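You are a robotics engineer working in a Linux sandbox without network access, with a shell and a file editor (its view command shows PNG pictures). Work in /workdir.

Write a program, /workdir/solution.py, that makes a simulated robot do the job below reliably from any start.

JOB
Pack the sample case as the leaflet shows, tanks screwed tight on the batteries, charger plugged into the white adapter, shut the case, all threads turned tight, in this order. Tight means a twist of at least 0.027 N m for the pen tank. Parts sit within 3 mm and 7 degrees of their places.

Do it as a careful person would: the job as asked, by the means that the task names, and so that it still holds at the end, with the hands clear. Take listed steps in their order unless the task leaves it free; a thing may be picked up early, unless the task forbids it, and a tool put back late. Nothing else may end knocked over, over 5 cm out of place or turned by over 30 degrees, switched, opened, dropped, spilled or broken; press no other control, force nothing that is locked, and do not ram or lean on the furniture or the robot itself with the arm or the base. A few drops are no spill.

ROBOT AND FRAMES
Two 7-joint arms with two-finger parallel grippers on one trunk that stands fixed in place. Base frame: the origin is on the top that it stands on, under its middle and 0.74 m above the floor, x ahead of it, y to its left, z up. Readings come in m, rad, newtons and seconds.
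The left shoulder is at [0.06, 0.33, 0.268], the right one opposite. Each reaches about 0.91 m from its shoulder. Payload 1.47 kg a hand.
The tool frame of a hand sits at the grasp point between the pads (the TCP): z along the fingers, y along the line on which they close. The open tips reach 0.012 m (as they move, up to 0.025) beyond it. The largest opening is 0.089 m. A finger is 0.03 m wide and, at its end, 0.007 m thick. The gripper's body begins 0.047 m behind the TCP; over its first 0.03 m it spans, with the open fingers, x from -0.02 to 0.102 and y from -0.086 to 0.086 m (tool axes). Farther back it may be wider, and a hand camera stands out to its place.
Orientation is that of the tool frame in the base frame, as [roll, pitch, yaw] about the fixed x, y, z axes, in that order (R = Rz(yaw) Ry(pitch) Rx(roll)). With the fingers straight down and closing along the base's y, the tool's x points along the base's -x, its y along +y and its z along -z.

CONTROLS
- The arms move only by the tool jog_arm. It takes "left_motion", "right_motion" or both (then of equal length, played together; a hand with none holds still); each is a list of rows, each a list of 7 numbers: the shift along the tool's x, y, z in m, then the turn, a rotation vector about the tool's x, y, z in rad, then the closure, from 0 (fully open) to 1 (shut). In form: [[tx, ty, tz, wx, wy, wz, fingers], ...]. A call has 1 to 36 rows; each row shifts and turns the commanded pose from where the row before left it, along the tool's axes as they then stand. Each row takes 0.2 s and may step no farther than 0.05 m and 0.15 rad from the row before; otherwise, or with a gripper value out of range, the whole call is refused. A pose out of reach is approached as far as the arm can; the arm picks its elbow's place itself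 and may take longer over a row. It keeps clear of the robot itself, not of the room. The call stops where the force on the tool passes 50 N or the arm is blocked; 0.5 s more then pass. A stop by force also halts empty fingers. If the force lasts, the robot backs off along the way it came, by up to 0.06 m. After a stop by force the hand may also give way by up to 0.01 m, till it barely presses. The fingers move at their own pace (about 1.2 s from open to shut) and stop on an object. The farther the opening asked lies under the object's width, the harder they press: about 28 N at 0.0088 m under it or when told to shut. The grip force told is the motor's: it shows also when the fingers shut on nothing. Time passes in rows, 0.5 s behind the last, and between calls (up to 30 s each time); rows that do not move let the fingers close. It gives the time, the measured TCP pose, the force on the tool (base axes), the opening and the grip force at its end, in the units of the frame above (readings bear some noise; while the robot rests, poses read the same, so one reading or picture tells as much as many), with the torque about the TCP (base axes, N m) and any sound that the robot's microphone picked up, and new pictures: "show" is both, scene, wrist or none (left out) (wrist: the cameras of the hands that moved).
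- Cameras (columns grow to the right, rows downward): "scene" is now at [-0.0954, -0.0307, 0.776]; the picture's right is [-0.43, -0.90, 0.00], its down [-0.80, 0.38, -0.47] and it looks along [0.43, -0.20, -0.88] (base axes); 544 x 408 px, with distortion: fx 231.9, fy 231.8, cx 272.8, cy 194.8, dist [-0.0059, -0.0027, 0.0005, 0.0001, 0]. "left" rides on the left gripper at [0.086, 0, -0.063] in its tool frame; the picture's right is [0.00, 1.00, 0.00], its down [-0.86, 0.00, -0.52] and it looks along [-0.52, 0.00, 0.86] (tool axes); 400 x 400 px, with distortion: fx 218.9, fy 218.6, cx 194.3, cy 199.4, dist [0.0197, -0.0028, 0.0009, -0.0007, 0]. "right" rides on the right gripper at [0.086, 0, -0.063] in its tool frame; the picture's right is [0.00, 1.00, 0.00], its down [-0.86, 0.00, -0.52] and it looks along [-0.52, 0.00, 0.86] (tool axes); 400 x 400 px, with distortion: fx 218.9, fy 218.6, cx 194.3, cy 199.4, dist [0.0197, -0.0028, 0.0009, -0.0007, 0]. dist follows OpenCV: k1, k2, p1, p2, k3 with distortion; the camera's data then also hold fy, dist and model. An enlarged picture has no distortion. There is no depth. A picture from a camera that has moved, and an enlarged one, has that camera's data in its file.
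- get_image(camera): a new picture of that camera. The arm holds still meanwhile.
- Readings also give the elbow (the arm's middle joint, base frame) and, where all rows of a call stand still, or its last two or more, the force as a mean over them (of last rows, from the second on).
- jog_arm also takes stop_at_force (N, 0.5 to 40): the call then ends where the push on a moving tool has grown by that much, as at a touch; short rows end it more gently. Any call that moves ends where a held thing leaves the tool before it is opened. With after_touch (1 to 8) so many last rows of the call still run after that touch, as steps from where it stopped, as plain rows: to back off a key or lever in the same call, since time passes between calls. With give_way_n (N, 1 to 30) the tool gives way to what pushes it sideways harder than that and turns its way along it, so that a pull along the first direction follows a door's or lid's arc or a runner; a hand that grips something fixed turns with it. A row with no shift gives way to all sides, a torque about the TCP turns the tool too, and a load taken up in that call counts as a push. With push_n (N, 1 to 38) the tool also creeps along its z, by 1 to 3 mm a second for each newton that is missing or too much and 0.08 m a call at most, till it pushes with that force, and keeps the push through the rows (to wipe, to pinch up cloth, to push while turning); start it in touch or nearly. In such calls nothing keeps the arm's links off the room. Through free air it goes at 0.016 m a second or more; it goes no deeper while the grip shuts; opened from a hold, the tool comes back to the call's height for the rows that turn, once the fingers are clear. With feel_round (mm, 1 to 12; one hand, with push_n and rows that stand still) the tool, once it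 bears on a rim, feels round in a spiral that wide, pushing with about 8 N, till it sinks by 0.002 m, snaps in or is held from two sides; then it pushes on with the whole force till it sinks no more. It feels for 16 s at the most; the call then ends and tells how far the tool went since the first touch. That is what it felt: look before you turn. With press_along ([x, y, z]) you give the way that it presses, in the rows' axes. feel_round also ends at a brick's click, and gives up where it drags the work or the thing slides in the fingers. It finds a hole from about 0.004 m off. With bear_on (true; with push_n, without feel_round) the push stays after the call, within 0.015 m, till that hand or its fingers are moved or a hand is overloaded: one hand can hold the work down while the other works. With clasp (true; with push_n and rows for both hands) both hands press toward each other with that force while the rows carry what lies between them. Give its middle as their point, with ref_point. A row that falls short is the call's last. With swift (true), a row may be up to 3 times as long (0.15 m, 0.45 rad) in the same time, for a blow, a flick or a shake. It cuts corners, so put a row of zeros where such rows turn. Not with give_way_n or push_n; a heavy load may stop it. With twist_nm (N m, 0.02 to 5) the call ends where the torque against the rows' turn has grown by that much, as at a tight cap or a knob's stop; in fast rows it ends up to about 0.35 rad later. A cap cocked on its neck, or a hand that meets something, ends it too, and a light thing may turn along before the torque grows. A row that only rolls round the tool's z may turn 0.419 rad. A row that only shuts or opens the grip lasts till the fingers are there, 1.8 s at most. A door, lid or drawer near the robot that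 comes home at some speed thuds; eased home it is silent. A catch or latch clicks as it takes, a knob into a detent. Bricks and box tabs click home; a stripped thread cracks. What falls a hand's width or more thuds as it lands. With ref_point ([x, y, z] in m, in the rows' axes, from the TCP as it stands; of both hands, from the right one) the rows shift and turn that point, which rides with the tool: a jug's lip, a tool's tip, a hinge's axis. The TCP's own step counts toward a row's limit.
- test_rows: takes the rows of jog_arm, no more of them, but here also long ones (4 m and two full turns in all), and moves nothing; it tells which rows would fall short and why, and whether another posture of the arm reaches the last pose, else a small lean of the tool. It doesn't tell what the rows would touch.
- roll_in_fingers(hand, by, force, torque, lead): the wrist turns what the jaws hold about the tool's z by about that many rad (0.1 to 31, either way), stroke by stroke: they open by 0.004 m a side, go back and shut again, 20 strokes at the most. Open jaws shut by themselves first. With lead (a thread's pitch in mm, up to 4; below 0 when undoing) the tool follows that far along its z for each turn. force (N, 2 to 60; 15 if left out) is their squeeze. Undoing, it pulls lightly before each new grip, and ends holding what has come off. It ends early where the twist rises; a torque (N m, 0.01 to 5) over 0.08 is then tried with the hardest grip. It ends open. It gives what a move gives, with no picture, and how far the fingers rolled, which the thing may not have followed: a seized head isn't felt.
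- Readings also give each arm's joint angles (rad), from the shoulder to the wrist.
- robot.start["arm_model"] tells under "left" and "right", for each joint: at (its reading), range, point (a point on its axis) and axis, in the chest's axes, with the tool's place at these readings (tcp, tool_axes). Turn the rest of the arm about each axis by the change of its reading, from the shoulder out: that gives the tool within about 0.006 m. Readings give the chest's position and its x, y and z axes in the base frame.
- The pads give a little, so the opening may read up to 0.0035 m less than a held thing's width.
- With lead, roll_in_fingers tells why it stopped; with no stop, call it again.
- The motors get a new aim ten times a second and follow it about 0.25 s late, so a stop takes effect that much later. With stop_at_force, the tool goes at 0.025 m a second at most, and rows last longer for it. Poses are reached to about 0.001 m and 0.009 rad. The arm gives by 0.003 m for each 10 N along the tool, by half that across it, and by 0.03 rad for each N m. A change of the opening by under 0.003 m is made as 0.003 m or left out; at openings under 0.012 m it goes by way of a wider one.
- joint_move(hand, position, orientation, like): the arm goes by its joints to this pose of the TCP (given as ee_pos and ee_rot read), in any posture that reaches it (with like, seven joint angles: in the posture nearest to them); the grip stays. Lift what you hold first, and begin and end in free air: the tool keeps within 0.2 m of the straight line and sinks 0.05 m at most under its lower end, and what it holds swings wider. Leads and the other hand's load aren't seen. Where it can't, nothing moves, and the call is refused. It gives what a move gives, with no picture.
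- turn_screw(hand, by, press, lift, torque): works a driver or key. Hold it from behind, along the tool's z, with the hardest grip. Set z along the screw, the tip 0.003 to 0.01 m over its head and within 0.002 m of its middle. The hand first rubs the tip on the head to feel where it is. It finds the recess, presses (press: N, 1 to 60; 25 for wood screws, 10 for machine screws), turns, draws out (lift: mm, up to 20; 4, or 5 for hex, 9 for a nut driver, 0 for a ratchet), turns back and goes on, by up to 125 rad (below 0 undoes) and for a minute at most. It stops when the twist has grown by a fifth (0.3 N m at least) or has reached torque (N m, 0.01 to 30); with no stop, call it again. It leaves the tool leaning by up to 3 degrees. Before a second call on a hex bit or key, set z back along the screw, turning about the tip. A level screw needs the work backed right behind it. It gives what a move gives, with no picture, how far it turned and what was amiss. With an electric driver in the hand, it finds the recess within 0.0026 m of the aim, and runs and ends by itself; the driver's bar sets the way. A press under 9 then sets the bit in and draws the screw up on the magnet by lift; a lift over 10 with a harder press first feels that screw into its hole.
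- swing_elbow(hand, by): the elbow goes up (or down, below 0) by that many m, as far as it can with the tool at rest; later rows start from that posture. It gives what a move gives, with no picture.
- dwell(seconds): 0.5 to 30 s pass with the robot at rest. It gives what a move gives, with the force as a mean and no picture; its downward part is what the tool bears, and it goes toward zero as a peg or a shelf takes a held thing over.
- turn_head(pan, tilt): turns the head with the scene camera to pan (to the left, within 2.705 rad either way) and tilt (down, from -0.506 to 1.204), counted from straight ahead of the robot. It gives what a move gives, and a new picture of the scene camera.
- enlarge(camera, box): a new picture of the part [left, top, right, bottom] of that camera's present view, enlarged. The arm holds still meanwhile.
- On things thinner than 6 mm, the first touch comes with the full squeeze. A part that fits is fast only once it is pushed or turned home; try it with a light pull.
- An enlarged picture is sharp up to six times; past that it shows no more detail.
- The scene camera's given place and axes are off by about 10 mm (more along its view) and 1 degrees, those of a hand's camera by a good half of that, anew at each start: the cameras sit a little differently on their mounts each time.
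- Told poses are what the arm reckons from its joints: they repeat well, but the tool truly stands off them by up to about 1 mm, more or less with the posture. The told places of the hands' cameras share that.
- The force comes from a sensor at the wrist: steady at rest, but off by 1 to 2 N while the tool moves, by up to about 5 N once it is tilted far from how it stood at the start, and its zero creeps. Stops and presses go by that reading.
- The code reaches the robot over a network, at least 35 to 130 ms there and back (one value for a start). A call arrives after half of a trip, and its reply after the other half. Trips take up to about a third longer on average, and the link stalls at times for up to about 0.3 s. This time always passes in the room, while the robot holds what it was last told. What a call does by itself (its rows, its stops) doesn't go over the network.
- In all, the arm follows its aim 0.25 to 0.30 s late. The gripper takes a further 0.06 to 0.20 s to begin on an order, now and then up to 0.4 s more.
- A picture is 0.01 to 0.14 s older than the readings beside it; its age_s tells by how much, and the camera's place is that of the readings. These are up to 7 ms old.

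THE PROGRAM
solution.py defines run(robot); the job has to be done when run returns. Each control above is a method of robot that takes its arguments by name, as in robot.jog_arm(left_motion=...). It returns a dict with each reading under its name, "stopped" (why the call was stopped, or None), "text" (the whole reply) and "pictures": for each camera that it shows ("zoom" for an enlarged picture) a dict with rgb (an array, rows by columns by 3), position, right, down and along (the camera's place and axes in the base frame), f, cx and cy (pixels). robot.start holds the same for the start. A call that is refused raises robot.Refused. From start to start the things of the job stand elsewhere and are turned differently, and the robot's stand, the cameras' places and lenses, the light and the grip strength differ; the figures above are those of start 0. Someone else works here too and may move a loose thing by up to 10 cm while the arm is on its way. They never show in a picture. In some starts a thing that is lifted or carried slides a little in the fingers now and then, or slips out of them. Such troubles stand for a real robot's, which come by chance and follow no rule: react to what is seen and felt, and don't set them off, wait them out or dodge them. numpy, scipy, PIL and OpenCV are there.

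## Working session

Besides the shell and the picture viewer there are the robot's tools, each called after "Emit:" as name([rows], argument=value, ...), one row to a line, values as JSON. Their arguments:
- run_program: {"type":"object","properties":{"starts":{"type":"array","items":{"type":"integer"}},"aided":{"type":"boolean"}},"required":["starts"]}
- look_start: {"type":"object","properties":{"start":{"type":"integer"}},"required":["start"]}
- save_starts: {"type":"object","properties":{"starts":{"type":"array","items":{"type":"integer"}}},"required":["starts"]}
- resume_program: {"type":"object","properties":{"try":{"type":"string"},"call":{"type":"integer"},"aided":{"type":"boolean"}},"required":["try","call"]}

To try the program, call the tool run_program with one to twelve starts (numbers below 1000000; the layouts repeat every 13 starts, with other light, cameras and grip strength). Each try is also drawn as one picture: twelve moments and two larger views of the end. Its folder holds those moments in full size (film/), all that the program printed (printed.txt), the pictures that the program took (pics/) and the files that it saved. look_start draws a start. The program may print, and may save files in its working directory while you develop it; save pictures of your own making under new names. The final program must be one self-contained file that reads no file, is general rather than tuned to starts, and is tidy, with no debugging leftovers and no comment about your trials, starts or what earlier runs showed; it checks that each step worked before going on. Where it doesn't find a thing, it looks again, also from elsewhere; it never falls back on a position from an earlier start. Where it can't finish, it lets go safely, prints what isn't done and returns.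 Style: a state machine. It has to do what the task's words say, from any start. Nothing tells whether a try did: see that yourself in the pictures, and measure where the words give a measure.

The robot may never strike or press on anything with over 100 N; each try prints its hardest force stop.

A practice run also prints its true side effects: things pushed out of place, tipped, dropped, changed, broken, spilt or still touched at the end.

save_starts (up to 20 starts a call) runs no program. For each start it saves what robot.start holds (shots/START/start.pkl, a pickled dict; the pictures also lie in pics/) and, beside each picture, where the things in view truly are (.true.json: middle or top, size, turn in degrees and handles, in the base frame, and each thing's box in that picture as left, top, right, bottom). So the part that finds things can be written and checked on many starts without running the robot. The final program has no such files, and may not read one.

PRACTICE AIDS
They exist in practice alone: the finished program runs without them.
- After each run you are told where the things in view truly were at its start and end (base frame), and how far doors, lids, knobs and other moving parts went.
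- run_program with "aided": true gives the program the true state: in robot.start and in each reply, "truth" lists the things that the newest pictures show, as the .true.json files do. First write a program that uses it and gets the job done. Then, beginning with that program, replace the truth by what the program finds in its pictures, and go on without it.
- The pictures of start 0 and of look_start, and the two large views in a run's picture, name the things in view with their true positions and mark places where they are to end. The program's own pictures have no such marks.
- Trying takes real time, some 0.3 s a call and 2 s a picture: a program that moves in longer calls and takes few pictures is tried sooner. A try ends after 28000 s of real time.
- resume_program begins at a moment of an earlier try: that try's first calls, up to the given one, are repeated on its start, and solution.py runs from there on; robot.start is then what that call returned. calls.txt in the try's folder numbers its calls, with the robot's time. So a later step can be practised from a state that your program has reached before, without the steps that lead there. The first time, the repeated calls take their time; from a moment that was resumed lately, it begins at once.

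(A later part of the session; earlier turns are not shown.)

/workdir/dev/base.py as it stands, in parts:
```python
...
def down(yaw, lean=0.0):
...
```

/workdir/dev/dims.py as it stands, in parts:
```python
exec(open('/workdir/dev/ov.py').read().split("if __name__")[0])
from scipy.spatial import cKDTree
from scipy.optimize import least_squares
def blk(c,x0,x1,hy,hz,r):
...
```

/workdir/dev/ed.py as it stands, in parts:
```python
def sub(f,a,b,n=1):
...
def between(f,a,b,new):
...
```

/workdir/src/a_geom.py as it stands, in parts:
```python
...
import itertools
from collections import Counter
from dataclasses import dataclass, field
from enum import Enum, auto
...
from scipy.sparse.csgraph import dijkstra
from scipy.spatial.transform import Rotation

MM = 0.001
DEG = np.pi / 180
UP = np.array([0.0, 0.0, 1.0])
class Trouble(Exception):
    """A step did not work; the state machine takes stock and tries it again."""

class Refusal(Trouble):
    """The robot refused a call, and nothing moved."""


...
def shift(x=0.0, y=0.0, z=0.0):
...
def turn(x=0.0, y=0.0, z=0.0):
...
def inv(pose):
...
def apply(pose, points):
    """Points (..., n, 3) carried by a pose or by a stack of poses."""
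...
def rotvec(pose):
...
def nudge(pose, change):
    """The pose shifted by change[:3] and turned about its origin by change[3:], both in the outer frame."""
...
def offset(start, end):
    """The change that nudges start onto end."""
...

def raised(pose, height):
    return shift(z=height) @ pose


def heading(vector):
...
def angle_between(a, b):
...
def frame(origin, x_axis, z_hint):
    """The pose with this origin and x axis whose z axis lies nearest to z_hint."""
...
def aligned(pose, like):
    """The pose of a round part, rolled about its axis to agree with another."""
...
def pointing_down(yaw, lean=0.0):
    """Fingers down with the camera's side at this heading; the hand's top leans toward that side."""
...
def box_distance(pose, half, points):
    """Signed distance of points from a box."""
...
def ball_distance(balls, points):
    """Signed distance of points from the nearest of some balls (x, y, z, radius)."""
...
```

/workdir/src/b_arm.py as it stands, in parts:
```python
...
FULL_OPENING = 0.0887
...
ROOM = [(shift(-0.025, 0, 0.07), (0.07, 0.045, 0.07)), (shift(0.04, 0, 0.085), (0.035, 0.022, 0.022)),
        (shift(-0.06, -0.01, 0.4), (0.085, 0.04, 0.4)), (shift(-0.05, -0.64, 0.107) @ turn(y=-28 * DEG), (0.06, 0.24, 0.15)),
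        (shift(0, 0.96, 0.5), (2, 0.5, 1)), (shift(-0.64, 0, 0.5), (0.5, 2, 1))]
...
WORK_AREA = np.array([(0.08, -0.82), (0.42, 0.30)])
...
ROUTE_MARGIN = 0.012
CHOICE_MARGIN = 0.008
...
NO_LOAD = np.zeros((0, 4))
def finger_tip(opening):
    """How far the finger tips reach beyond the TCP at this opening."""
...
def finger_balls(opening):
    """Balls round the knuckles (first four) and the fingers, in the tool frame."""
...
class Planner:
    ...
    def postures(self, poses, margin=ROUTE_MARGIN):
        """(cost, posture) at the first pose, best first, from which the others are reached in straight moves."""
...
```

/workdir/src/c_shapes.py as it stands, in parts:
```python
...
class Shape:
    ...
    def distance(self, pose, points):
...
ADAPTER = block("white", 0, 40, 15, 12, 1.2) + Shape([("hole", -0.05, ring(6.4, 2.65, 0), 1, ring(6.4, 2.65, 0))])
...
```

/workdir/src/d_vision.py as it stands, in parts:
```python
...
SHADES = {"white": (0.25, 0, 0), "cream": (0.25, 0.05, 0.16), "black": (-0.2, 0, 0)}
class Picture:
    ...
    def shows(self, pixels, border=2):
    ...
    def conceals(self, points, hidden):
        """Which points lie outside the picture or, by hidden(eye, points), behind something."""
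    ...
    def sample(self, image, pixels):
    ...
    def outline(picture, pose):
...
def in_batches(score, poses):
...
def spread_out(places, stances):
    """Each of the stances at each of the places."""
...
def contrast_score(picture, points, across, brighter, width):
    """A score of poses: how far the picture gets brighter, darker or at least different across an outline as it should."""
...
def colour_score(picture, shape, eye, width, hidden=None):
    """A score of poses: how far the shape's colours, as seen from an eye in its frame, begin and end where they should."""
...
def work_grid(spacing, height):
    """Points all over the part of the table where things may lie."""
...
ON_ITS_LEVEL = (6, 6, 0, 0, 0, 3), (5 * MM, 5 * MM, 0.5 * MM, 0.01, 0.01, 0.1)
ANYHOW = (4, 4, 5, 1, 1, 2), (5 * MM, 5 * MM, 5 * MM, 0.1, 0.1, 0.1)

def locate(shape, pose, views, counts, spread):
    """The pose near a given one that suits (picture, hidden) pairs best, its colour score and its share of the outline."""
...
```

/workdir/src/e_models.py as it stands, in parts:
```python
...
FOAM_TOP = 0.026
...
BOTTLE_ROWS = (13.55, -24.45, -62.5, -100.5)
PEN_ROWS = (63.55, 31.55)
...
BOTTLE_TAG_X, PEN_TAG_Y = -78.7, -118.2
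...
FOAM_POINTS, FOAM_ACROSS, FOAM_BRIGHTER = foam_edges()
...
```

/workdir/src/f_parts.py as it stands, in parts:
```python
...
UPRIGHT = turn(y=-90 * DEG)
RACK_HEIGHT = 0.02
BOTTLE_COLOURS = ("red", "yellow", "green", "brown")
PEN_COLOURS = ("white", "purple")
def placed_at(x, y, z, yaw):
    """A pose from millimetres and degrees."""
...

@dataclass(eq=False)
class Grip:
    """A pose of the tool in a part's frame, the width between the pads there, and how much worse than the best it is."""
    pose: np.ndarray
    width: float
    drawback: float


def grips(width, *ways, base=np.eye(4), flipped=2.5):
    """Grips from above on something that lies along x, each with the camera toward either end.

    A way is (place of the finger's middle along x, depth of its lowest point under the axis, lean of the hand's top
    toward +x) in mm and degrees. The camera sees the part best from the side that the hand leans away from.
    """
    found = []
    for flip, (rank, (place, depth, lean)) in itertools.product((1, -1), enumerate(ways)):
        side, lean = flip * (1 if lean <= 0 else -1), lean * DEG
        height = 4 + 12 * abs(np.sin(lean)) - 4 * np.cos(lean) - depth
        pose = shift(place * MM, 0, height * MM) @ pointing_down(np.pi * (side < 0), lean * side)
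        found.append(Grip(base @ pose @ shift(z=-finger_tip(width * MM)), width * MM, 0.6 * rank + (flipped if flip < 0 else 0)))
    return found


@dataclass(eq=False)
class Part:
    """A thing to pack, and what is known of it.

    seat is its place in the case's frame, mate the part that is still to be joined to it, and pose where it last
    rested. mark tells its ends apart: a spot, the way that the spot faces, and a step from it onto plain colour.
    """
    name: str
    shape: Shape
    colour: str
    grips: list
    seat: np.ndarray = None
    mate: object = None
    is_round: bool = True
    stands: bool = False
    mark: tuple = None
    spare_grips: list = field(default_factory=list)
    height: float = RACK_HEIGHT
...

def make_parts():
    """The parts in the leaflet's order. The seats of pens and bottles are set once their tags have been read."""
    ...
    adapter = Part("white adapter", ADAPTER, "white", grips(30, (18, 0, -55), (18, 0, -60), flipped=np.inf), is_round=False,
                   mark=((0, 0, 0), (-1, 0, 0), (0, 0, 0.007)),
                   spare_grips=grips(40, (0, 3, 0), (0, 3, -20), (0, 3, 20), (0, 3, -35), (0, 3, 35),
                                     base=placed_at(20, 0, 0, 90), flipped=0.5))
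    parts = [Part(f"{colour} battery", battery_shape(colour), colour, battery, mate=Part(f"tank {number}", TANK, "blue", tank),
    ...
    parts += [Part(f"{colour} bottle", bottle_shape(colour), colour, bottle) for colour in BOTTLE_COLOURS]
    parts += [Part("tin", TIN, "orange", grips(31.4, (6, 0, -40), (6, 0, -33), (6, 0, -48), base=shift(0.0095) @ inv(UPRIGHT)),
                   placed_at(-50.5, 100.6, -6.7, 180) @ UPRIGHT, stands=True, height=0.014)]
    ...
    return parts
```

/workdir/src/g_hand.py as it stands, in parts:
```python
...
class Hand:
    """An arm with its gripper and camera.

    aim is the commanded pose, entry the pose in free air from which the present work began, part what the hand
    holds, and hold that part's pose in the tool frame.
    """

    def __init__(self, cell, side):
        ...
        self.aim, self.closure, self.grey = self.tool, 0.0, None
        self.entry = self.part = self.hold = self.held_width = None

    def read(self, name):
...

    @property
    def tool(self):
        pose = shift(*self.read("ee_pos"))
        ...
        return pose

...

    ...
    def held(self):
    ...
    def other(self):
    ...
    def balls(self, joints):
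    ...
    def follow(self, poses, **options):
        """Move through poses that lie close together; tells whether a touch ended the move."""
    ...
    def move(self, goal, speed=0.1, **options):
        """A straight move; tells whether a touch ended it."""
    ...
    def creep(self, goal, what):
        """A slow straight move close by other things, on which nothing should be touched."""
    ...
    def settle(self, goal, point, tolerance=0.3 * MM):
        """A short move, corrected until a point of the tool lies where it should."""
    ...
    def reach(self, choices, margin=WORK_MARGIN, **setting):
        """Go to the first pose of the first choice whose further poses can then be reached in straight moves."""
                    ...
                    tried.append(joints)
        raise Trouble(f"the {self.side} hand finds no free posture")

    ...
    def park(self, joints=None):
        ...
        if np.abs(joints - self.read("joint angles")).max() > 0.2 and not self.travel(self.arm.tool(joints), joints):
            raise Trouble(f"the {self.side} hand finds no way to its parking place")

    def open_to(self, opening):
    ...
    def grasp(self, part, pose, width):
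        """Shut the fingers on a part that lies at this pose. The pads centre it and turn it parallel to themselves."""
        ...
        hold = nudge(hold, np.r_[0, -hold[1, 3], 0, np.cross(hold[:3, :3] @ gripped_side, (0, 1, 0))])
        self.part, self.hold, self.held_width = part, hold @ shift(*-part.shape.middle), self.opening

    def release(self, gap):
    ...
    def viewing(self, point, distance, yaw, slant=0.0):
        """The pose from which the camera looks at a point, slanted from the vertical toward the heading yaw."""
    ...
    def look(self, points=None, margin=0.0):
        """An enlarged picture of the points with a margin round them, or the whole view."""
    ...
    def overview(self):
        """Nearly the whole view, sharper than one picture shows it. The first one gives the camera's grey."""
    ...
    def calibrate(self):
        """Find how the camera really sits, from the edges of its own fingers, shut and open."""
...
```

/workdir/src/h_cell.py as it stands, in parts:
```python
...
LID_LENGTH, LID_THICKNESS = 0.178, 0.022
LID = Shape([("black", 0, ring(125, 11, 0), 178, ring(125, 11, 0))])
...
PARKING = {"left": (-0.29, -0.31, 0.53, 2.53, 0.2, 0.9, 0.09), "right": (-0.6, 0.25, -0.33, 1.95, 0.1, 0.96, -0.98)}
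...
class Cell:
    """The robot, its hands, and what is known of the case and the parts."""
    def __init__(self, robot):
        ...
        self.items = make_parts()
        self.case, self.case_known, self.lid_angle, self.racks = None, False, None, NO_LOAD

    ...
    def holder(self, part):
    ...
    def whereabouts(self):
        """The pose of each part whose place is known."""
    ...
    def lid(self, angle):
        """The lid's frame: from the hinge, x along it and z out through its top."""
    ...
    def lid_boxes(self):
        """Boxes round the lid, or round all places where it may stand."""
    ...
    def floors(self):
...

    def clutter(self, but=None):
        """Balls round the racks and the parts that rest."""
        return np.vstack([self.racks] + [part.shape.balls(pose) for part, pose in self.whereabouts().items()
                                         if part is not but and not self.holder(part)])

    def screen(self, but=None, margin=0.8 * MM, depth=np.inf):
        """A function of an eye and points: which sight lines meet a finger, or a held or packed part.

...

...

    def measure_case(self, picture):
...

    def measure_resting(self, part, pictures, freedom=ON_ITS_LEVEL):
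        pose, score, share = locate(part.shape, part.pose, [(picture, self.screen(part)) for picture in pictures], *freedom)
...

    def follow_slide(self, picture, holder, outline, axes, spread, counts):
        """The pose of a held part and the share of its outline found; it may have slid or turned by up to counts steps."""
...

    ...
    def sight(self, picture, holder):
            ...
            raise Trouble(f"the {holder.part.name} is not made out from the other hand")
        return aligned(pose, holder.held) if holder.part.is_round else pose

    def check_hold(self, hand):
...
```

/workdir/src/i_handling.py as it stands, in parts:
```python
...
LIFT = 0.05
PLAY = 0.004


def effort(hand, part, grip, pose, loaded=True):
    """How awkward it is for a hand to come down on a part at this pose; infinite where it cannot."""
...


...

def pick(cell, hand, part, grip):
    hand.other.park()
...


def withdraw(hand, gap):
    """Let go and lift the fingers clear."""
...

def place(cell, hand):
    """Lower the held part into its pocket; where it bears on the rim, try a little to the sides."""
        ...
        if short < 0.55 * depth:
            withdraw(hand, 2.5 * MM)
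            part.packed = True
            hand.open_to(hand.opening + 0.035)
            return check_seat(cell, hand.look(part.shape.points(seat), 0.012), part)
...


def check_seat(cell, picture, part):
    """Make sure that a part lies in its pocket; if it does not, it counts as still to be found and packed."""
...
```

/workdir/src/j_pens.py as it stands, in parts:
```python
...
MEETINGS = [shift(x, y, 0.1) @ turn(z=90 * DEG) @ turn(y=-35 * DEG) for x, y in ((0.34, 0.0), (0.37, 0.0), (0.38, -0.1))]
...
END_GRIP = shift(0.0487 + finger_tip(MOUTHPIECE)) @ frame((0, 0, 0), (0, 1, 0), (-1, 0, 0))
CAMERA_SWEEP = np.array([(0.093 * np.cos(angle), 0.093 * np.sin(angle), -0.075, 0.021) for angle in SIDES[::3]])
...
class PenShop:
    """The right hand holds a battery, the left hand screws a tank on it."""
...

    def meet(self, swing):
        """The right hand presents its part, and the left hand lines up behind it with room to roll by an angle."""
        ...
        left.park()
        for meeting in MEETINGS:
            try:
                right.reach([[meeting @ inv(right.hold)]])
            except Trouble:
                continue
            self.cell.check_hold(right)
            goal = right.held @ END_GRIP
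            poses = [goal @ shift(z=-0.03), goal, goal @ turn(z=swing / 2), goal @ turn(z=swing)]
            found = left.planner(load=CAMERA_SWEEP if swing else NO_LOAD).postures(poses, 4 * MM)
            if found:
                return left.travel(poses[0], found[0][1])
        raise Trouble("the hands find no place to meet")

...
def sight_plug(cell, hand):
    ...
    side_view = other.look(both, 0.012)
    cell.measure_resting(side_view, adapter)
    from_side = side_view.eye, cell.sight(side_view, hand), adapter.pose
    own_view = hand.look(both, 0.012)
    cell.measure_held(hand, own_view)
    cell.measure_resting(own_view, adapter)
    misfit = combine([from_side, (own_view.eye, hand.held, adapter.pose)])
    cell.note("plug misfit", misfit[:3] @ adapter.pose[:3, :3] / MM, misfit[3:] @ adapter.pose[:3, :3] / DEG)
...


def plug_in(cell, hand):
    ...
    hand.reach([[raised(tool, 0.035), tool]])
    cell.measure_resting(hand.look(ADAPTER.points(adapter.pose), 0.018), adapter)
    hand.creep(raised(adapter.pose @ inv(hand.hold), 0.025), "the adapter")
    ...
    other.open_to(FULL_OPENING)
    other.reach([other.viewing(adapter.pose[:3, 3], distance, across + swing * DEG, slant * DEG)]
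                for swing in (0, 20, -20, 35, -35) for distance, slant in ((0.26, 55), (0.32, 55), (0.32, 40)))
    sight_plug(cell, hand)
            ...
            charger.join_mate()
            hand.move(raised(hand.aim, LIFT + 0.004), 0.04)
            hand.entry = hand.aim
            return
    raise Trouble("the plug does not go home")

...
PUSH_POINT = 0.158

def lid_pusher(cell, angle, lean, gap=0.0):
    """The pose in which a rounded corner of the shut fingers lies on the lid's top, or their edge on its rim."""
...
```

```bash
cd /workdir && cat > /tmp/e1.py <<'E'
exec(open('/workdir/dev/ed.py').read())
sub('src/a_geom.py','from scipy.spatial.transform import Rotation','from scipy.spatial import cKDTree\nfrom scipy.spatial.transform import Rotation')
sub('src/a_geom.py','''def raised(pose, height):''','''def close_by(pose, other, distance, angle):
    change = offset(pose, other)
    return np.linalg.norm(change[:3]) < distance and np.linalg.norm(change[3:]) < angle


def raised(pose, height):''')
between('src/f_parts.py','@dataclass(eq=False)\nclass Part','def make_parts','''@dataclass(eq=False)
class Part:
    """A thing to pack, and what is known of it.

    seat is its place in the case's frame, and mate the part that is still to be joined to it. mark tells its ends
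    apart: a spot, the way that the spot faces, and a step from it onto plain colour. height is that of its middle on
    the rack, pose where it last rested, and failures holds the poses at which it was sought or gripped in vain.
    """
    name: str
    shape: Shape
    colour: str
    grips: list
    seat: np.ndarray = None
    mate: object = None
    is_round: bool = True
    stands: bool = False
    mark: tuple = None
    height: float = RACK_HEIGHT
    pose: np.ndarray = None
    failures: list = field(default_factory=list)
    known: bool = False
    level_known: bool = False
    loose: bool = False
    packed: bool = False

    @property
    def centre(self):
        return apply(self.pose, self.shape.middle)

    def join_mate(self):
        self.shape, self.mate = self.shape + self.mate.shape, None

    def alike(self, pose, like):
        """A measured pose; the roll of a round part cannot be seen and is taken from another."""
        return aligned(pose, like) if self.is_round else pose

    def stances(self):
        """The ways in which the part can rest, the proper one first."""
        lying = [np.eye(4)] if self.is_round else [np.eye(4), turn(x=90 * DEG)]
        standing = [turn(z=np.pi) @ UPRIGHT, inv(UPRIGHT)] if self.shape.size[0] < 0.05 else []
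        return standing + lying if self.stands else lying + standing

    def uprightness(self, pose):
        """1 in the proper stance, 0 on its side, -1 upside down."""
        return round(pose[2, 0] if self.stands else abs(pose[2, 2]))

    def spare_grips(self):
        """Grips across the part as it rests now, each with a stance in which it can be set down no worse than that."""
        ahead = heading(self.pose[:3, 2 if on_end(self.pose) else 0])
        found = [(grip, self.stances()[0]) for grip in self.grips if self.uprightness(self.pose) == 1]
        for quarter in range(4):
            base = inv(self.pose) @ shift(*self.centre) @ turn(z=ahead + quarter * 90 * DEG)
            stance = np.round(turn(*rotvec(inv(base))))
            length, width, height = np.abs(stance[:3, :3]) @ self.shape.size / MM
            depth, tipped = min(height / 2 - 2, 4), turn(y=90 * DEG) @ stance
            ways = [(stance, [(0, depth, lean) for lean in (0, -20, -35)], 1.0),
                    (tipped, [(min(7, length / 2 - 10), depth, lean) for lean in (-57, -62)], np.inf)]
            found += [(grip, after) for after, leans, flipped in ways for grip in grips(width, *leans, base=base, flipped=flipped)
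                      if width < 50 and self.uprightness(after) == min(self.uprightness(stance) + 1, 1)]
        return found


''')
sub('src/f_parts.py','''@dataclass(eq=False)
class Grip''','''def on_end(pose):
    return abs(pose[2, 0]) > 0.7


@dataclass(eq=False)
class Grip''')
sub('src/f_parts.py','''(0, 0, 0.007)),
                   spare_grips=grips(40, (0, 3, 0), (0, 3, -20), (0, 3, 20), (0, 3, -35), (0, 3, 35),
                                     base=placed_at(20, 0, 0, 90), flipped=0.5))''','(0, 0, 0.007)))')
sub('src/f_parts.py','(6, 0, -33), (6, 0, -48), base','(6, 0, -33), (6, 0, -48), (6, 0, -56), base')
sub('src/f_parts.py','''0.6 * rank + (flipped if flip < 0 else 0)))
    return found''','''0.6 * rank + (flipped if flip < 0 else 0)))
    return [grip for grip in found if np.isfinite(grip.drawback)]''')
sub('src/g_hand.py','''    holds, and hold that part's pose in the tool frame.
''','''    holds, and hold that part's pose in the tool frame. If the part is to be put down, set_down lists the poses that
    are preferred for that.
''')
sub('src/g_hand.py','self.entry = self.part = self.hold = self.held_width = None','self.entry = self.part = self.hold = self.held_width = self.set_down = None')
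sub('src/g_hand.py','''        self.part, self.hold, self.held_width = part, hold @ shift(*-part.shape.middle), self.opening
''','''        self.part, self.hold = part, hold @ shift(*-part.shape.middle)
        self.held_width, self.set_down = self.opening, None
''')
sub('src/g_hand.py','''    @property
    def parking(self):''','''    def back_out(self):
        """Return to where the present work began. Turning back comes first, as that undoes a thread."""
        self.aim = self.tool
        if self.entry is not None and not close_by(self.aim, self.entry, 2 * MM, 2 * DEG):
            for goal in (shift(*(self.aim - self.entry)[:3, 3]) @ self.entry, self.entry):
                if self.move(goal, 0.025, stop_at_force=15):
                    raise Trouble(f"the {self.side} hand is caught")

    @property
    def parking(self):''')
sub('src/h_cell.py','None, False, None, NO_LOAD','None, False, None, {}')
between('src/h_cell.py','    def clutter','    def screen','''    def clutter(self, but=None):
        """Balls round the racks and the parts that rest, but for one part and its rack."""
        resting = [(part, part.shape.balls(pose)) for part, pose in self.whereabouts().items() if not self.holder(part)]
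        return np.vstack([NO_LOAD] + [balls for part, balls in [*self.racks.items(), *resting] if part is not but])

''')
between('src/h_cell.py','    def measure_resting','    def follow_slide','''    def measure_resting(self, part, views, freedom=ON_ITS_LEVEL):
        pose, score, share = locate(part.shape, part.pose, views, *freedom)
        self.note("resting", part.name, score, share, offset(part.pose @ shift(*part.shape.middle), part.alike(pose, part.pose) @ shift(*part.shape.middle)) * [1e3, 1e3, 1e3, 57, 57, 57])
        part.known = score > 0.3 and share > 0.5
        if not part.known:
            raise Trouble(f"the {part.name} is not where it was")
        part.pose = part.alike(pose, part.pose)

    def view_of(self, hand, part, margin=0.018):
        """A close picture of a resting part, and what hides things in it."""
        return hand.look(part.shape.points(part.pose), margin), self.screen(part)

''')
sub('src/h_cell.py','return aligned(pose, holder.held) if holder.part.is_round else pose','return holder.part.alike(pose, holder.held)')
sub('src/d_vision.py','ANYHOW = (4, 4, 5, 1, 1, 2)','ANYHOW = (6, 6, 6, 1, 1, 2)')
E
python3 /tmp/e1.py
cat > src/h_finder.py <<'E'
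# ---------------------------------------------------------------- finding things

# Where a camera looks (x, y), and toward which side it stands back from there (degrees). Four views cover the work.
VIEWS = [(0.29, -0.25, 0), (0.24, -0.55, 0), (0.26, 0.05, 0), (0.28, 0.2, -30),
         (0.28, -0.06, 35), (0.28, -0.42, -35), (0.28, -0.7, 30), (0.33, -0.1, -20)]
VIEW_MARGIN = 0.02
# Roughly the level on which a stray part rests: among the racks, and on the foam or in it.
STRAY_LEVEL, STRAY_LEVEL_IN_CASE = 0.008, 0.021


class Finder:
    """Searches pictures for the case, its lid, the parts and bare table."""

    def __init__(self, cell):
        self.cell, self.table = cell, work_grid(5 * MM, 0.0)
        self.bare = np.zeros(len(self.table), bool)

    def missing(self):
        return [part for part in self.cell.parts if not part.known]

    def look_at(self, point, distance, toward, slants, swings=(0, -20, 20)):
        """Bring a camera to look at a point; that of an empty hand rather than a full one, else that of the nearer."""
        nearer = "left" if point[1] > -0.08 else "right"
        for hand in sorted(self.cell.hands.values(), key=lambda hand: (hand.part is not None, hand.side != nearer)):
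            choices = [[hand.viewing(point, distance, toward + swing * DEG, slant * DEG)]
                       for slant in slants for swing in swings]
            planner = hand.planner(FULL_OPENING, other_parked=True)
            if any(planner.postures(poses, VIEW_MARGIN) for poses in choices):
                hand.other.park()
                if hand.part is None:
                    hand.open_to(FULL_OPENING)
                hand.reach(choices, VIEW_MARGIN)
                return hand
        raise Trouble("no camera gets to the place")

    def visit(self, x, y, toward):
        """An overview and what hides things in it. The case is sought in it at once if its place is not known."""
        picture = self.look_at((x, y, RACK_HEIGHT), 0.31, toward * DEG, (30, 40)).overview()
        if not self.cell.case_known:
            self.find_case(picture)
        hidden = self.cell.screen(margin=2 * MM)
        self.note_bare(picture, hidden)
        return picture, hidden

    def find_case(self, picture):
        cell, before = self.cell, self.cell.case
        places = work_grid(5 * MM, FOAM_TOP)
        tones = picture.sample(picture.tones, picture.pixels(places)[None])[0]
        greyish = (np.abs(np.diff(tones)).max(1) < 0.1) & (np.abs(tones.mean(1)) < 0.7)
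        places = places[greyish & picture.shows(picture.pixels(places))]
        if not len(places):
            return
        score = contrast_score(picture, FOAM_POINTS[::7], FOAM_ACROSS[::7], FOAM_BRIGHTER[::7], 4 * MM)
        moves = np.eye(6)[[0, 1, 5]] * [[3 * MM], [3 * MM], [2 * DEG]]
        poses = spread_out(places, [turn(z=yaw * DEG) for yaw in range(-72, 73, 4)])
        cell.case = search(score, poses, moves, 20)[0][0]
        try:
            cell.measure_case(picture)
            if before is None:
                self.read_tags(picture)
        except Trouble:
            cell.case, cell.case_known = before, False

    def read_tags(self, picture):
        """Give each bottle and pen the pocket that bears its colour; the last of a kind gets the pocket that is left."""
        def agreement(colour, x, y):
            spots = apply(self.cell.case, np.array([(x + dx, y + dy, 0) for dx in (-2, 0, 2) for dy in (-1, 1)]) * MM)
            return picture.sample(picture.likeness(colour), picture.pixels(spots)[None]).mean()

        def agreements(rows):
            return sorted(agreement(colour, BOTTLE_TAG_X, y) for colour, y in zip(BOTTLE_COLOURS, rows))

        bottle_rows = max(itertools.permutations(BOTTLE_ROWS), key=lambda rows: sum(agreements(rows)))
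        pen_rows = sorted(PEN_ROWS, key=lambda x: agreement("purple", x, PEN_TAG_Y))
        self.cell.note("tags", np.array(agreements(bottle_rows)), np.array([agreement("purple", x, PEN_TAG_Y) for x in pen_rows]), bottle_rows, pen_rows)
        if agreements(bottle_rows)[1] < 0.1:
            raise Trouble("the tags cannot be read")
        seats = {f"{colour} bottle": placed_at(-8.5, y, -0.2, 180) for colour, y in zip(BOTTLE_COLOURS, bottle_rows)}
        seats |= {f"{colour} battery": placed_at(x, -31, -0.75, 90) for colour, x in zip(PEN_COLOURS, pen_rows)}
        for item in self.cell.items:
            item.seat = seats.get(item.name, item.seat)

    def find_lid(self):
        """Measure how far the lid stands open, from the outline of its free end."""
        cell, angles = self.cell, np.arange(-2, 112) * DEG

        def agreement(angle):
            pose = cell.lid(angle) @ shift(z=LID_THICKNESS / 2)
            points, across, colours = LID.outline(apply(inv(pose), picture.eye), 5 * MM)
            seen = (points[:, 0] > LID_LENGTH / 3) & ~picture.conceals(apply(pose, points), hidden)
            brighter = np.where(colours[1] == "outside", 1, -1)
            score = contrast_score(picture, points[seen], across[seen], brighter[seen], 2 * MM)
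            return score(pose[None])[0] if seen.sum() > 30 else 0.0

        for swing in (0, 25, -25):
            toward = heading(cell.case[:3, 0]) + swing * DEG
            hand = self.look_at(apply(cell.lid(75 * DEG), (0.12, 0, 0)), 0.28, toward, (25, 35))
            picture, hidden = hand.look(), cell.screen(margin=2 * MM)
            scores = [agreement(angle) for angle in angles]
            cell.note("lid at", angles[np.argmax(scores)] / DEG, max(scores))
            if max(scores) > 0.35:
                cell.lid_angle = angles[np.argmax(scores)]
                return
        raise Trouble("the lid is not made out")

    def note_bare(self, picture, hidden):
        """The table is bare where a picture shows it smooth and in its usual tint, which is yellower than the boards."""
        sharp, soft = (picture.sample(cv2.GaussianBlur(picture.tones, (0, 0), blur), picture.pixels(self.table)[None])[0]
                       for blur in (2, 5))
        likely = (np.abs(sharp - soft).max(1) < 0.035) & (sharp[:, 0] - sharp[:, 2] > 0.15)
        likely &= ~picture.conceals(self.table, hidden)
        if likely.any():
            tints = np.diff(sharp)
            self.bare |= likely & (np.abs(tints - np.median(tints[likely], 0)).max(1) < 0.08)

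    def resting_places(self, part, stance, near, yaws=range(0, 360, 45), count=5):
        """Poses in a stance on bare table, at a few spots well apart, the nearest first."""
        borders, clutter = cKDTree(self.table[~self.bare, :2]), self.cell.clutter(part)

        def roomy(points):
            return np.minimum(borders.query(points[:, :2])[0], ball_distance(clutter, points)) > 0.032

        inside = ((self.table[:, :2] > WORK_AREA[0]) & (self.table[:, :2] < WORK_AREA[1])).all(1)
        spots = self.table[inside & roomy(self.table)]
        spots = spots[np.argsort(np.linalg.norm(spots[:, :2] - near[:2], axis=1))]
        while len(spots) and count:
            poses = [shift(*spots[0]) @ turn(z=yaw * DEG) @ part.shape.resting(stance) for yaw in yaws]
            poses = [pose for pose in poses if roomy(part.shape.balls(pose)[:, :3]).all()]
            yield from poses
            spots = spots[np.linalg.norm(spots - spots[0], axis=1) > (0.06 if poses else 0.01)]
            count -= bool(poses)

    def find_parts(self, views, on_racks):
        """Look for all that is missing; the parts with strong colours first, as they rule places out for the others."""
        for part in sorted(self.missing(), key=lambda part: (part.colour in SHADES, -part.shape.size[0])):
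            stances = [raised(part.shape.resting(stance), STRAY_LEVEL) for stance in part.stances()]
            if on_racks:
                stances = [raised(part.stances()[0], part.height) @ shift(*-part.shape.middle)]
            found = [candidate for view in views for stance in stances
                     for hunch in self.hunches(*view, part, stance, on_racks) for candidate in self.examine(view, part, hunch)]
            self.cell.note("find", part.name, np.array(sorted([f[1] for f in found])[::-1][:5]))
            _, merit, pose = max(found, key=lambda candidate: candidate[0], default=(0, 0, None))
            if merit > (0.55 if on_racks else 0.45):
                part.pose, part.known, part.level_known = pose, True, on_racks
                if on_racks:
                    self.cell.racks[part] = part.shape.balls(raised(pose, -0.01))

    def vacant(self, places):
        """Which places are not taken up by a part that is known."""
        return np.all([np.ones(len(places), bool)] + [part.shape.distance(pose, places) > 4 * MM
                                                      for part, pose in self.cell.whereabouts().items()], 0)

    def open_places(self, picture, hidden, height, on_racks):
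        """Vacant points of a level that the picture shows, and not behind the lid. In the case the level is higher."""
        cell, places = self.cell, work_grid(3 * MM, height)
        places = places[picture.shows(picture.pixels(places), 8)]
        free = ~hidden(picture.eye, places)
        if cell.case_known:
            in_case = box_distance(cell.case, (0.09, 0.126, 0.05), places) < 0
            places[in_case, 2] += STRAY_LEVEL_IN_CASE - STRAY_LEVEL
            free &= ~(in_case & on_racks)
            for share in np.linspace(0, 0.8, 20):
                free &= box_distance(*cell.lid_boxes()[-1], places + share * (picture.eye - places)) > 0
        return places[free & self.vacant(places)]

    def hunches(self, picture, hidden, part, stance, on_racks, count=3):
        """The poses, well apart, at which the colours of a part in this stance roughly agree with the picture."""
        middle = apply(stance, part.shape.middle)
        places = self.open_places(picture, hidden, middle[2], on_racks)
        if not len(places):
            return
        likeness = picture.likeness(part.colour).astype(np.float32)
        blobs = cv2.GaussianBlur(likeness, (0, 0), 4) - cv2.GaussianBlur(likeness, (0, 0), 25)
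        pixels = picture.pixels(places + 0.007 * UP).astype(int).clip(0, picture.size - 1)
        places = places[np.argsort(-blobs[pixels[:, 1], pixels[:, 0]])[:1500]]
        yaws = [0] if part.is_round and on_end(stance) else range(0, 360, 12)
        poses = spread_out(places - middle, [turn(z=yaw * DEG) @ stance for yaw in yaws])
        score = colour_score(picture, part.shape, apply(inv(stance), 0.3 * UP), 2.5 * MM)
        values, middles = in_batches(score, poses), apply(poses, part.shape.middle)
        for _ in range(count):
            best = values.argmax()
            if values[best] < 0.25:
                return
            yield poses[best]
            values[np.linalg.norm(middles - middles[best], axis=1) < 0.02] = 0

    def examine(self, view, part, hunch):
        """A hunch made exact, with either end ahead: how it ranks, its merit and its pose."""
        to_middle = shift(*part.shape.middle)
        for swing in (0,) if on_end(hunch) else (0, np.pi):
            start = nudge(hunch @ to_middle, np.r_[0, 0, 0, 0, 0, swing]) @ inv(to_middle)
            pose, score, share = locate(part.shape, start, [view], *ON_ITS_LEVEL)
            middle = apply(pose, part.shape.middle)
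            doubts = sum(np.linalg.norm(failure[:3, 3] - middle) < 0.035 for failure in part.failures)
            merit = score * np.sqrt(share) - 0.05 * doubts
            if self.vacant(middle[None])[0]:
                yield merit + 0.3 * mark_contrast(view[0], part, pose), merit, part.alike(pose, start)

    def pinpoint(self, part):
        """Two close views, one slanting and one steep, tell how high a stray part lies and how it is tilted."""
        swings, views = (0, -45, 45, -90, 90, -135, 135), []
        for slants in ((40, 32), (3, 10)):
            views.append(self.cell.view_of(self.look_at(part.centre, 0.18, 0.0, slants, swings), part, 0.03))
        part.failures += [shift(*part.centre)] * 2
        self.cell.measure_resting(part, views, ANYHOW)
        del part.failures[-2:]
        part.level_known = True


def mark_contrast(picture, part, pose):
    """How plainly a part's mark shows, from 0 to 1; where it faces away, nothing speaks for it or against it."""
    if part.mark is None:
        return 0.0
    spot, facing, step = map(np.array, part.mark)
    if angle_between(facing, apply(inv(pose), picture.eye) - spot) > 78 * DEG:
        return 0.25
    pixels = picture.pixels(apply(pose, [spot, spot - step, spot + step]))
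    mark, *sides = picture.sample(picture.likeness(part.colour), pixels[None])[0]
    return np.clip(np.mean(sides) - mark, 0, 1)


E
cat > /tmp/e2.py <<'E'
exec(open('/workdir/dev/ed.py').read())
between('src/i_handling.py','def effort','def place(','''def effort(hand, grip, pose, load=NO_LOAD):
    """How awkward it is for a hand to come down with a grip on a part at this pose; infinite where it cannot."""
    tool, planner = pose @ grip.pose, hand.planner(grip.width + 2 * PLAY, load, other_parked=True)
    found = planner.postures([raised(tool, LIFT), tool], CHOICE_MARGIN)
    return found[0][0] if found else np.inf


def from_above(tool):
    return tool[2, 2] < -np.cos(66 * DEG)


def taking_effort(hand, part, grip, pose):
    """The effort to take a part; it is greater where the fingers find little room or have failed before."""
    tool, fingers, cell = pose @ grip.pose, finger_balls(grip.width + 2 * PLAY), hand.cell
    if not from_above(tool):
        return np.inf
    centres = apply(tool, fingers[:, :3])
    gaps = [ball_distance(cell.clutter(part), centres), box_distance(*cell.floors()[-1], centres)] - fingers[:, 3]
    failures = sum(close_by(tool, failure, 0.012, 15 * DEG) for failure in part.failures)
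    return effort(hand, grip, pose) + max(-gaps.min(), 0) / (3 * MM) + 4 * failures


def bringing_effort(hand, part, grip, goals):
    load = part.shape.balls(inv(grip.pose))
    return sum(effort(hand, grip, goal, load) for goal in goals)


def choose_grip(hands, part, pose, goals):
    """The cost, hand, grip and pose of the best way to take a part and bring it to each of the goals.

    A part that looks the same when it is rolled may be taken as if it were.
    """
    best = np.inf, None, None, None
    rolls = (0, 45, -45, 90, -90, 135, -135, 180) if part.stands else (0,) if part.is_round else (0, 180)
    for grip, hand in itertools.product(part.grips, hands):
        cost = grip.drawback + 0.5 * hands.index(hand)
        if cost + LEAST_EFFORT < best[0]:
            cost += bringing_effort(hand, part, grip, goals)
        for roll in rolls:
            rolled, total = pose @ turn(x=roll * DEG), cost + 1.5 * abs(roll) * DEG * part.stands
            if total + LEAST_EFFORT < best[0]:
                total += taking_effort(hand, part, grip, rolled)
                best = min(best, (total, hand, grip, rolled), key=lambda option: option[0])
    return best


def choose_detour(finder, hands, part, takers, goals):
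    """The hand, grip and resting place by which a part gets to where one of the takers has a fitting grip on it."""
    options = [(grip.drawback + taking_effort(hand, part, grip, part.pose), hand, grip, stance)
               for grip, stance in part.spare_grips() for hand in hands]
    options = sorted((option for option in options if np.isfinite(option[0])), key=lambda option: option[0])
    for limit, (_, hand, grip, stance) in itertools.product((GOOD_COST, FAIR_COST), options[:5]):
        for rest in finder.resting_places(part, stance, part.centre):
            if bringing_effort(hand, part, grip, [rest]) < limit / 2:
                if part.uprightness(stance) < 1 or choose_grip(takers, part, rest, goals)[0] < limit:
                    return hand, grip, rest
    return None


def pick(cell, hand, part, grip):
    hand.other.park()
    hand.open_to(grip.width + 2 * PLAY)
    part.failures.append(part.pose @ grip.pose)
    hand.reach([[raised(part.pose @ grip.pose, LIFT), part.pose @ grip.pose]], load=NO_LOAD)
    cell.measure_resting(part, [cell.view_of(hand, part)])
    tool = part.pose @ grip.pose
    hand.move(raised(tool, 0.025))
    hand.settle(raised(tool, 0.02), (0, 0, 0.02), 0.6 * MM)
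    part.known = False
    if hand.move(raised(hand.aim, -0.02), 0.025, stop_at_force=6):
        if hand.tool[2, 3] - tool[2, 3] > 3 * MM:
            raise Trouble(f"the {hand.side} hand met something on its way to the {part.name}")
        hand.move(raised(hand.aim, MM))
    hand.grasp(part, part.pose, grip.width)
    part.known = True
    part.failures.pop()
    lift(hand)


def lift(hand):
    hand.move(raised(hand.aim, LIFT), 0.05)
    hand.entry = hand.aim


def put_down(cell, hand, goals):
    """Lower the held part at the first of the poses that can be reached, until it rests there."""
    part, tools = hand.part, (goal @ inv(hand.hold) for goal in goals)
    hand.other.park()
    goal = hand.reach([raised(tool, LIFT), tool] for tool in tools if from_above(tool))[1] @ hand.hold
    cell.check_hold(hand)
    tool = goal @ inv(hand.hold)
    hand.creep(raised(tool, 0.012), "the table")
    if not hand.move(raised(tool, -0.008), 0.006, stop_at_force=3):
        raise Trouble(f"the {part.name} found no rest")
    hand.release(PLAY)
    part.pose, part.level_known = goal, True
    part.known = part.shape.size[0] < 0.05 or not on_end(goal)
    lift(hand)


''')
sub('src/i_handling.py','PLAY = 0.004\n','PLAY = 0.004\nLEAST_EFFORT, GOOD_COST, FAIR_COST = 0.3, 4.0, 8.0\n')
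sub('src/i_handling.py','''            withdraw(hand, 2.5 * MM)
            part.packed = True
''','''            hand.release(2.5 * MM)
            part.packed = True
            lift(hand)
''')
sub('src/j_pens.py','''    cell.measure_resting(side_view, adapter)
''','''    cell.measure_resting(adapter, [(side_view, cell.screen(adapter))])
''')
sub('src/j_pens.py','''    cell.measure_resting(own_view, adapter)
''','''    cell.measure_resting(adapter, [(own_view, cell.screen(adapter))])
''')
sub('src/j_pens.py','cell.measure_resting(hand.look(ADAPTER.points(adapter.pose), 0.018), adapter)','cell.measure_resting(adapter, [cell.view_of(hand, adapter)])')
sub('src/j_pens.py','''    other.reach([other.viewing(adapter.pose[:3, 3], distance, across + swing * DEG, slant * DEG)]
                for swing in (0, 20, -20, 35, -35) for distance, slant in ((0.26, 55), (0.32, 55), (0.32, 40)))''','''    other.reach(([other.viewing(adapter.pose[:3, 3], distance, across + swing * DEG, slant * DEG)]
                 for swing in (0, 20, -20, 35, -35) for distance, slant in ((0.26, 55), (0.32, 55), (0.32, 40))),
                ROUTE_MARGIN)''')
sub('src/j_pens.py','''            hand.move(raised(hand.aim, LIFT + 0.004), 0.04)
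            hand.entry = hand.aim
            return
''','''            return lift(hand)
''')
between('src/j_pens.py','        for meeting in MEETINGS:','        raise Trouble("the hands find no place','''        for meeting in MEETINGS:
            try:
                right.reach([[meeting @ inv(right.hold)]], ROUTE_MARGIN)
                self.cell.check_hold(right)
                goal = right.held @ END_GRIP
                poses = [goal @ shift(z=-0.03), goal, goal @ turn(z=swing / 2), goal @ turn(z=swing)]
                return left.reach([poses], 4 * MM, load=CAMERA_SWEEP if swing else NO_LOAD)
            except NoWay:
                continue
''')
sub('src/a_geom.py','''class Refusal(Trouble):''','''class NoWay(Trouble):
    """No free posture or route was found."""


class Refusal(Trouble):''')
sub('src/g_hand.py','raise Trouble(f"the {self.side} hand finds no free','raise NoWay(f"the {self.side} hand finds no free')
sub('src/g_hand.py','raise Trouble(f"the {self.side} hand finds no way','raise NoWay(f"the {self.side} hand finds no way')
between('src/j_pens.py','def lid_pusher',None,'''def lid_pusher(cell, angle, lean, aside, gap=0.0):
    """The pose in which a rounded corner of the shut fingers lies on the lid's top, or their edge on its rim."""
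    into = max(angle + lean - 90 * DEG, 0)
    standoff = LID_THICKNESS + gap + (0.004 + (LID_LENGTH - PUSH_POINT) * np.sin(into)) / np.cos(into)
    corner = apply(cell.lid(angle), (PUSH_POINT, aside, standoff))
    return shift(*corner) @ pointing_down(heading(cell.case[:3, 0]), lean) @ shift(-0.012, 0, 0.004 - finger_tip(0))


def lid_stroke(cell, lean, aside):
    """The poses from over the lid's back, down behind it and along its arc until it is shut."""
    behind = lid_pusher(cell, cell.lid_angle, lean, aside, 0.018)
    angles = [angle for angle in np.r_[111:20:-3, 20:1:-1] * DEG if angle < cell.lid_angle]
    return [raised(behind, 0.04), behind] + [lid_pusher(cell, angle, lean, aside) for angle in angles + [0.0]]


def choose_lid_stroke(cell):
    """The hand and the stroke that leave the most room; a push near the lid's middle is preferred."""
    options = []
    for hand in cell.hands.values():
        planner = hand.planner(MM, other_parked=True, walls=ROOM)
        for lean, aside in itertools.product(np.array([20, 30, 40]) * DEG, (0, 0.05, 0.1)):
            stroke = lid_stroke(cell, lean, aside)
            options += [(cost + 6 * aside + lean, hand, stroke)
                        for cost, _ in planner.postures(stroke[:2] + stroke[2::4], CHOICE_MARGIN)[:1]]
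    return [option[1:] for option in sorted(options, key=lambda option: option[0])]


def shut_lid(cell):
    """Reach behind the lid, ease it down along its arc and press it home; the catch is heard and the height is felt."""
    for hand, stroke in choose_lid_stroke(cell):
        hand.other.park()
        hand.open_to(0)
        try:
            hand.reach([stroke[:2] + stroke[2::4]], walls=ROOM)
            break
        except NoWay:
            continue
    else:
        raise Trouble("no hand gets behind the lid")
    _, behind, *arc, shut = stroke
    cell.lid_angle = None
    hand.creep(behind, "the back of the lid")
    if not (arc and hand.follow(arc, stop_at_force=10)):
        hand.move(raised(shut, -0.006), 0.008, stop_at_force=10)
    gap = hand.tool[2, 3] - shut[2, 3]
    cell.note("lid", hand.side, apply(inv(cell.case), shut[:3, 3]), gap / MM, cell.sounds, hand.read("wrist_force"))
    lift(hand)
    if abs(gap) > 2.5 * MM or not any("click" in sound for sound in cell.sounds):
        raise Trouble("the lid did not shut")
    cell.lid_angle = 0.0


''')
E
python3 /tmp/e2.py
cat > src/m_machine.py <<'E'
# ---------------------------------------------------------------- the state machine

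TRIES_PER_ITEM = 8
# The adapter is stood up near this spot, where one hand can plug the charger in while the other looks on.
PLUGGING_SPOT = np.array([0.33, 0.24])


class State(Enum):
    SET_UP = auto()
    SURVEY = auto()
    PLAN = auto()
    SEARCH = auto()
    FIND_LID = auto()
    PINPOINT = auto()
    PICK = auto()
    PUT_DOWN = auto()
    HAND_OVER = auto()
    START_THREAD = auto()
    TIGHTEN = auto()
    STAND_UP = auto()
    PLUG_IN = auto()
    PLACE = auto()
    INSPECT = auto()
    SHUT = auto()
    RECOVER = auto()
    FINISH = auto()
    END = auto()


class Packer:
    """Each state is the method of its name and gives the next state. PLAN reads the next step from what is known.

    item is the thing that is next in the leaflet's order, and part the one that is being handled for it.
    """

    def __init__(self, robot):
        self.cell = Cell(robot)
        self.finder, self.pens = Finder(self.cell), PenShop(self.cell)
        self.hands = self.left, self.right = self.cell.hands["left"], self.cell.hands["right"]
        self.calibrated, self.surveyed, self.inspected, self.is_shut = set(), False, False, False
        self.item = self.part = self.stand = None
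        self.troubles = []

    def run(self):
        state = State.SET_UP
        while state is not State.END:
            try:
                state = getattr(self, state.name.lower())()
            except (Trouble, ValueError, IndexError, cv2.error) as trouble:
                print(f"{state.name}: {trouble}")
                self.troubles.append((self.item, state))
                tries = sum(item is self.item for item, _ in self.troubles)
                state = State.END if state is State.FINISH else State.RECOVER if tries < TRIES_PER_ITEM else State.FINISH

    def set_up(self):
        for hand in (self.right, self.left):
            if hand not in self.calibrated:
                hand.park(np.add(PARKING[hand.side], (0, 0, 0, 0, 0, 0, 0.4 * len(self.troubles) % 1.5)))
                hand.calibrate()
                self.calibrated.add(hand)
        return State.SURVEY

    def survey(self):
        self.finder.find_parts([self.finder.visit(*view) for view in VIEWS[:4]], on_racks=True)
        self.surveyed = True
        return State.PLAN

    def plan(self):
        cell = self.cell
        if not self.surveyed:
            return State.SET_UP
        self.item = item = next((item for item in cell.items if not item.packed), None)
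        if not cell.case_known or self.finder.missing():
            return State.SEARCH
        if cell.lid_angle is None:
            return State.FIND_LID
        if not all(part.level_known for part in cell.parts):
            return State.PINPOINT
        if any(hand.part and hand.set_down is not None for hand in self.hands):
            return State.PUT_DOWN
        if item is None:
            return State.SHUT if self.inspected else State.INSPECT
        mate = item.mate
        mate_waits = mate and not (self.left.part is mate if mate.is_round else self.stands_ready(mate))
        self.part = part = mate if mate_waits else item
        if not cell.holder(part):
            return State.PICK
        if mate_waits:
            return State.HAND_OVER if mate.is_round else State.STAND_UP
        if mate:
            return State.START_THREAD if mate.is_round else State.PLUG_IN
        return State.TIGHTEN if item.loose else State.PLACE

    def search(self):
        cell, finder = self.cell, self.finder
        lost = [None if cell.case_known else cell.case] + [part.pose for part in finder.missing()]
        hints = [pose[:2, 3] for pose in lost if pose is not None]
        for view in sorted(VIEWS, key=lambda view: np.linalg.norm(hints[0] - view[:2])) if hints else VIEWS[::-1]:
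            finder.find_parts([finder.visit(*view)], on_racks=False)
            if cell.case_known and not finder.missing():
                return State.PLAN
        names = [part.name for part in finder.missing()] + ([] if cell.case_known else ["case"])
        raise Trouble("not found: " + ", ".join(names))

    def find_lid(self):
        self.finder.find_lid()
        return State.PLAN

    def pinpoint(self):
        self.finder.pinpoint(next(part for part in self.cell.parts if not part.level_known))
        return State.PLAN

    def stands_ready(self, adapter):
        if self.stand is None or self.cell.holder(adapter):
            return False
        return any(close_by(adapter.pose @ turn(x=roll), self.stand, 0.02, 20 * DEG) for roll in (0, np.pi))

    def standing_places(self):
        """Poses of the adapter with its socket up from which a hand can take the charger on to its pocket."""
        charger, seat = self.item, self.cell.case @ self.item.seat
        ways = [(hand, grip) for hand in self.hands for grip in charger.grips
                if np.isfinite(bringing_effort(hand, charger, grip, [seat]))]
        for stand in self.finder.resting_places(charger.mate, inv(UPRIGHT), PLUGGING_SPOT, (-40, 0, 40)):
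            if any(np.isfinite(bringing_effort(hand, charger, grip, [stand])) for hand, grip in ways):
                yield stand

    def errand(self):
        """Which hands may take the present part, the likelier first, and where they then have to bring it."""
        item, part = self.item, self.part
        hands = [self.left, self.right] if part.centre[1] > -0.25 else [self.right, self.left]
        seat = self.cell.case @ item.seat
        if item.loose or item.mate and item.is_round:
            return [self.right], [MEETINGS[0], seat] if part is item else [MEETINGS[0]]
        if part is not item:
            return hands, list(itertools.islice(self.standing_places(), 1))
        return hands, [item.mate.pose, seat] if item.mate else [seat]

    def pick(self):
        """Take the part with a grip that serves its errand; if there is none, take it to put it down where there is."""
        part, (takers, goals) = self.part, self.errand()
        free = [hand for hand in self.hands if hand.part is None]
        cost, hand, grip, pose = choose_grip([hand for hand in takers if hand in free], part, part.pose, goals)
        self.cell.note("pick", part.name, hand and hand.side, grip and part.grips.index(grip), cost)
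        if cost > FAIR_COST and any(taker.part for taker in takers):
            for taker in takers:
                taker.set_down = []
        elif cost > FAIR_COST and (detour := choose_detour(self.finder, free, part, takers, goals)):
            hand, grip, rest = detour
            self.cell.note("detour", hand.side, grip.width, rest[:3, 3], rest[:3, 0])
            pick(self.cell, hand, part, grip, set_down=[rest])
        elif hand:
            part.pose = pose
            pick(self.cell, hand, part, grip)
        else:
            raise Trouble(f"no grip suits the {part.name}")
        return State.PLAN

    def empty(self, hand):
        """Put the held part down: at a preferred pose, else on bare table nearby, as upright as the grip allows."""
        part, preferred, hand.set_down = hand.part, hand.set_down or [], []
        stances = [turn(x=quarter * 90 * DEG) for quarter in range(4)] + [UPRIGHT, inv(UPRIGHT)]
        anywhere = (rest for stance in sorted(stances, key=lambda stance: -part.uprightness(stance))
                    if from_above(stance @ inv(hand.hold))
                    for rest in self.finder.resting_places(part, stance, hand.held[:3, 3]))
        put_down(self.cell, hand, itertools.chain(preferred, anywhere))

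    def put_down(self):
        self.empty(next(hand for hand in self.hands if hand.part and hand.set_down is not None))
        return State.PLAN

    def hand_over(self):
        self.pens.hand_over()
        return State.PLAN

    def start_thread(self):
        self.pens.start_thread()
        return State.PLAN

    def tighten(self):
        self.pens.tighten()
        return State.PLAN

    def stand_up(self):
        put_down(self.cell, self.cell.holder(self.part), self.standing_places())
        self.stand = self.part.pose
        return State.PLAN

    def plug_in(self):
        plug_in(self.cell, self.cell.holder(self.part))
        return State.PLAN

    def place(self):
        place(self.cell, self.cell.holder(self.part))
        return State.PLAN

    def inspect(self):
        cell = self.cell
        picture = self.finder.look_at(cell.case[:3, 3], 0.2, heading(cell.case[:3, 0]), (15, 25, 35)).overview()
        cell.measure_case(picture)
        for item in cell.items:
            check_seat(cell, picture, item)
        cell.sounds.clear()
        self.inspected = True
        return State.PLAN

    def shut(self):
        shut_lid(self.cell)
        self.is_shut = True
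        return State.FINISH

    def recover(self):
        """Back the hands out of what they were doing. A step that fails time and again is begun with a new grip."""
        again = self.troubles.count(self.troubles[-1]) % 2 == 0
        for hand in self.hands:
            hand.back_out()
            if again and hand.set_down is None and (hand is self.right or hand.part not in self.pens.tanks()):
                hand.set_down = []
        return State.PLAN

    def finish(self):
        for step, hand in itertools.product((Hand.back_out, self.let_go, Hand.park), self.hands):
            try:
                step(hand)
            except Trouble as trouble:
                print(f"FINISH: {trouble}")
        undone = [f"the {item.name} is not packed" for item in self.cell.items if not item.packed]
        undone += [] if self.is_shut else ["the case is not shut"]
        print("Not done: " + "; ".join(undone) if undone else "The case is packed and shut.")
        return State.END

    def let_go(self, hand):
        if hand.part:
            self.empty(hand)


def run(robot):
    Packer(robot).run()
E
cat > /tmp/e3.py <<'E'
exec(open('/workdir/dev/ed.py').read())
sub('src/i_handling.py','def pick(cell, hand, part, grip):','def pick(cell, hand, part, grip, set_down=None):')
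sub('src/i_handling.py','''    part.known = True
    part.failures.pop()''','''    part.known, hand.set_down = True, set_down
    part.failures.pop()''')
sub('src/j_pens.py','''    def meet(self, swing):''','''    def tanks(self):
        return [item.mate for item in self.cell.items if item.mate and item.is_round]

    def meet(self, swing):''')
sub('src/a_geom.py','from collections import Counter\n','')
E
python3 /tmp/e3.py; dev/mk.sh && echo ok; grep -h "heard" runs/026_start29/log.txt | sort | uniq -c; ls runs/026_start29 | head -8; grep -n "stop " runs/026_start*/log.txt | cut -c1-220 | head
```

```text
ok
      1     [296] heard snap
      1     [617] heard click
calls.txt
film
film.png
log.txt
pics
printed.txt
solution.py
v001.pkl
runs/026_start37/log.txt:250:    [491] stop joint_move: stopped (left hand): the held thing left the tool; the commanded pose is now the measured one
```

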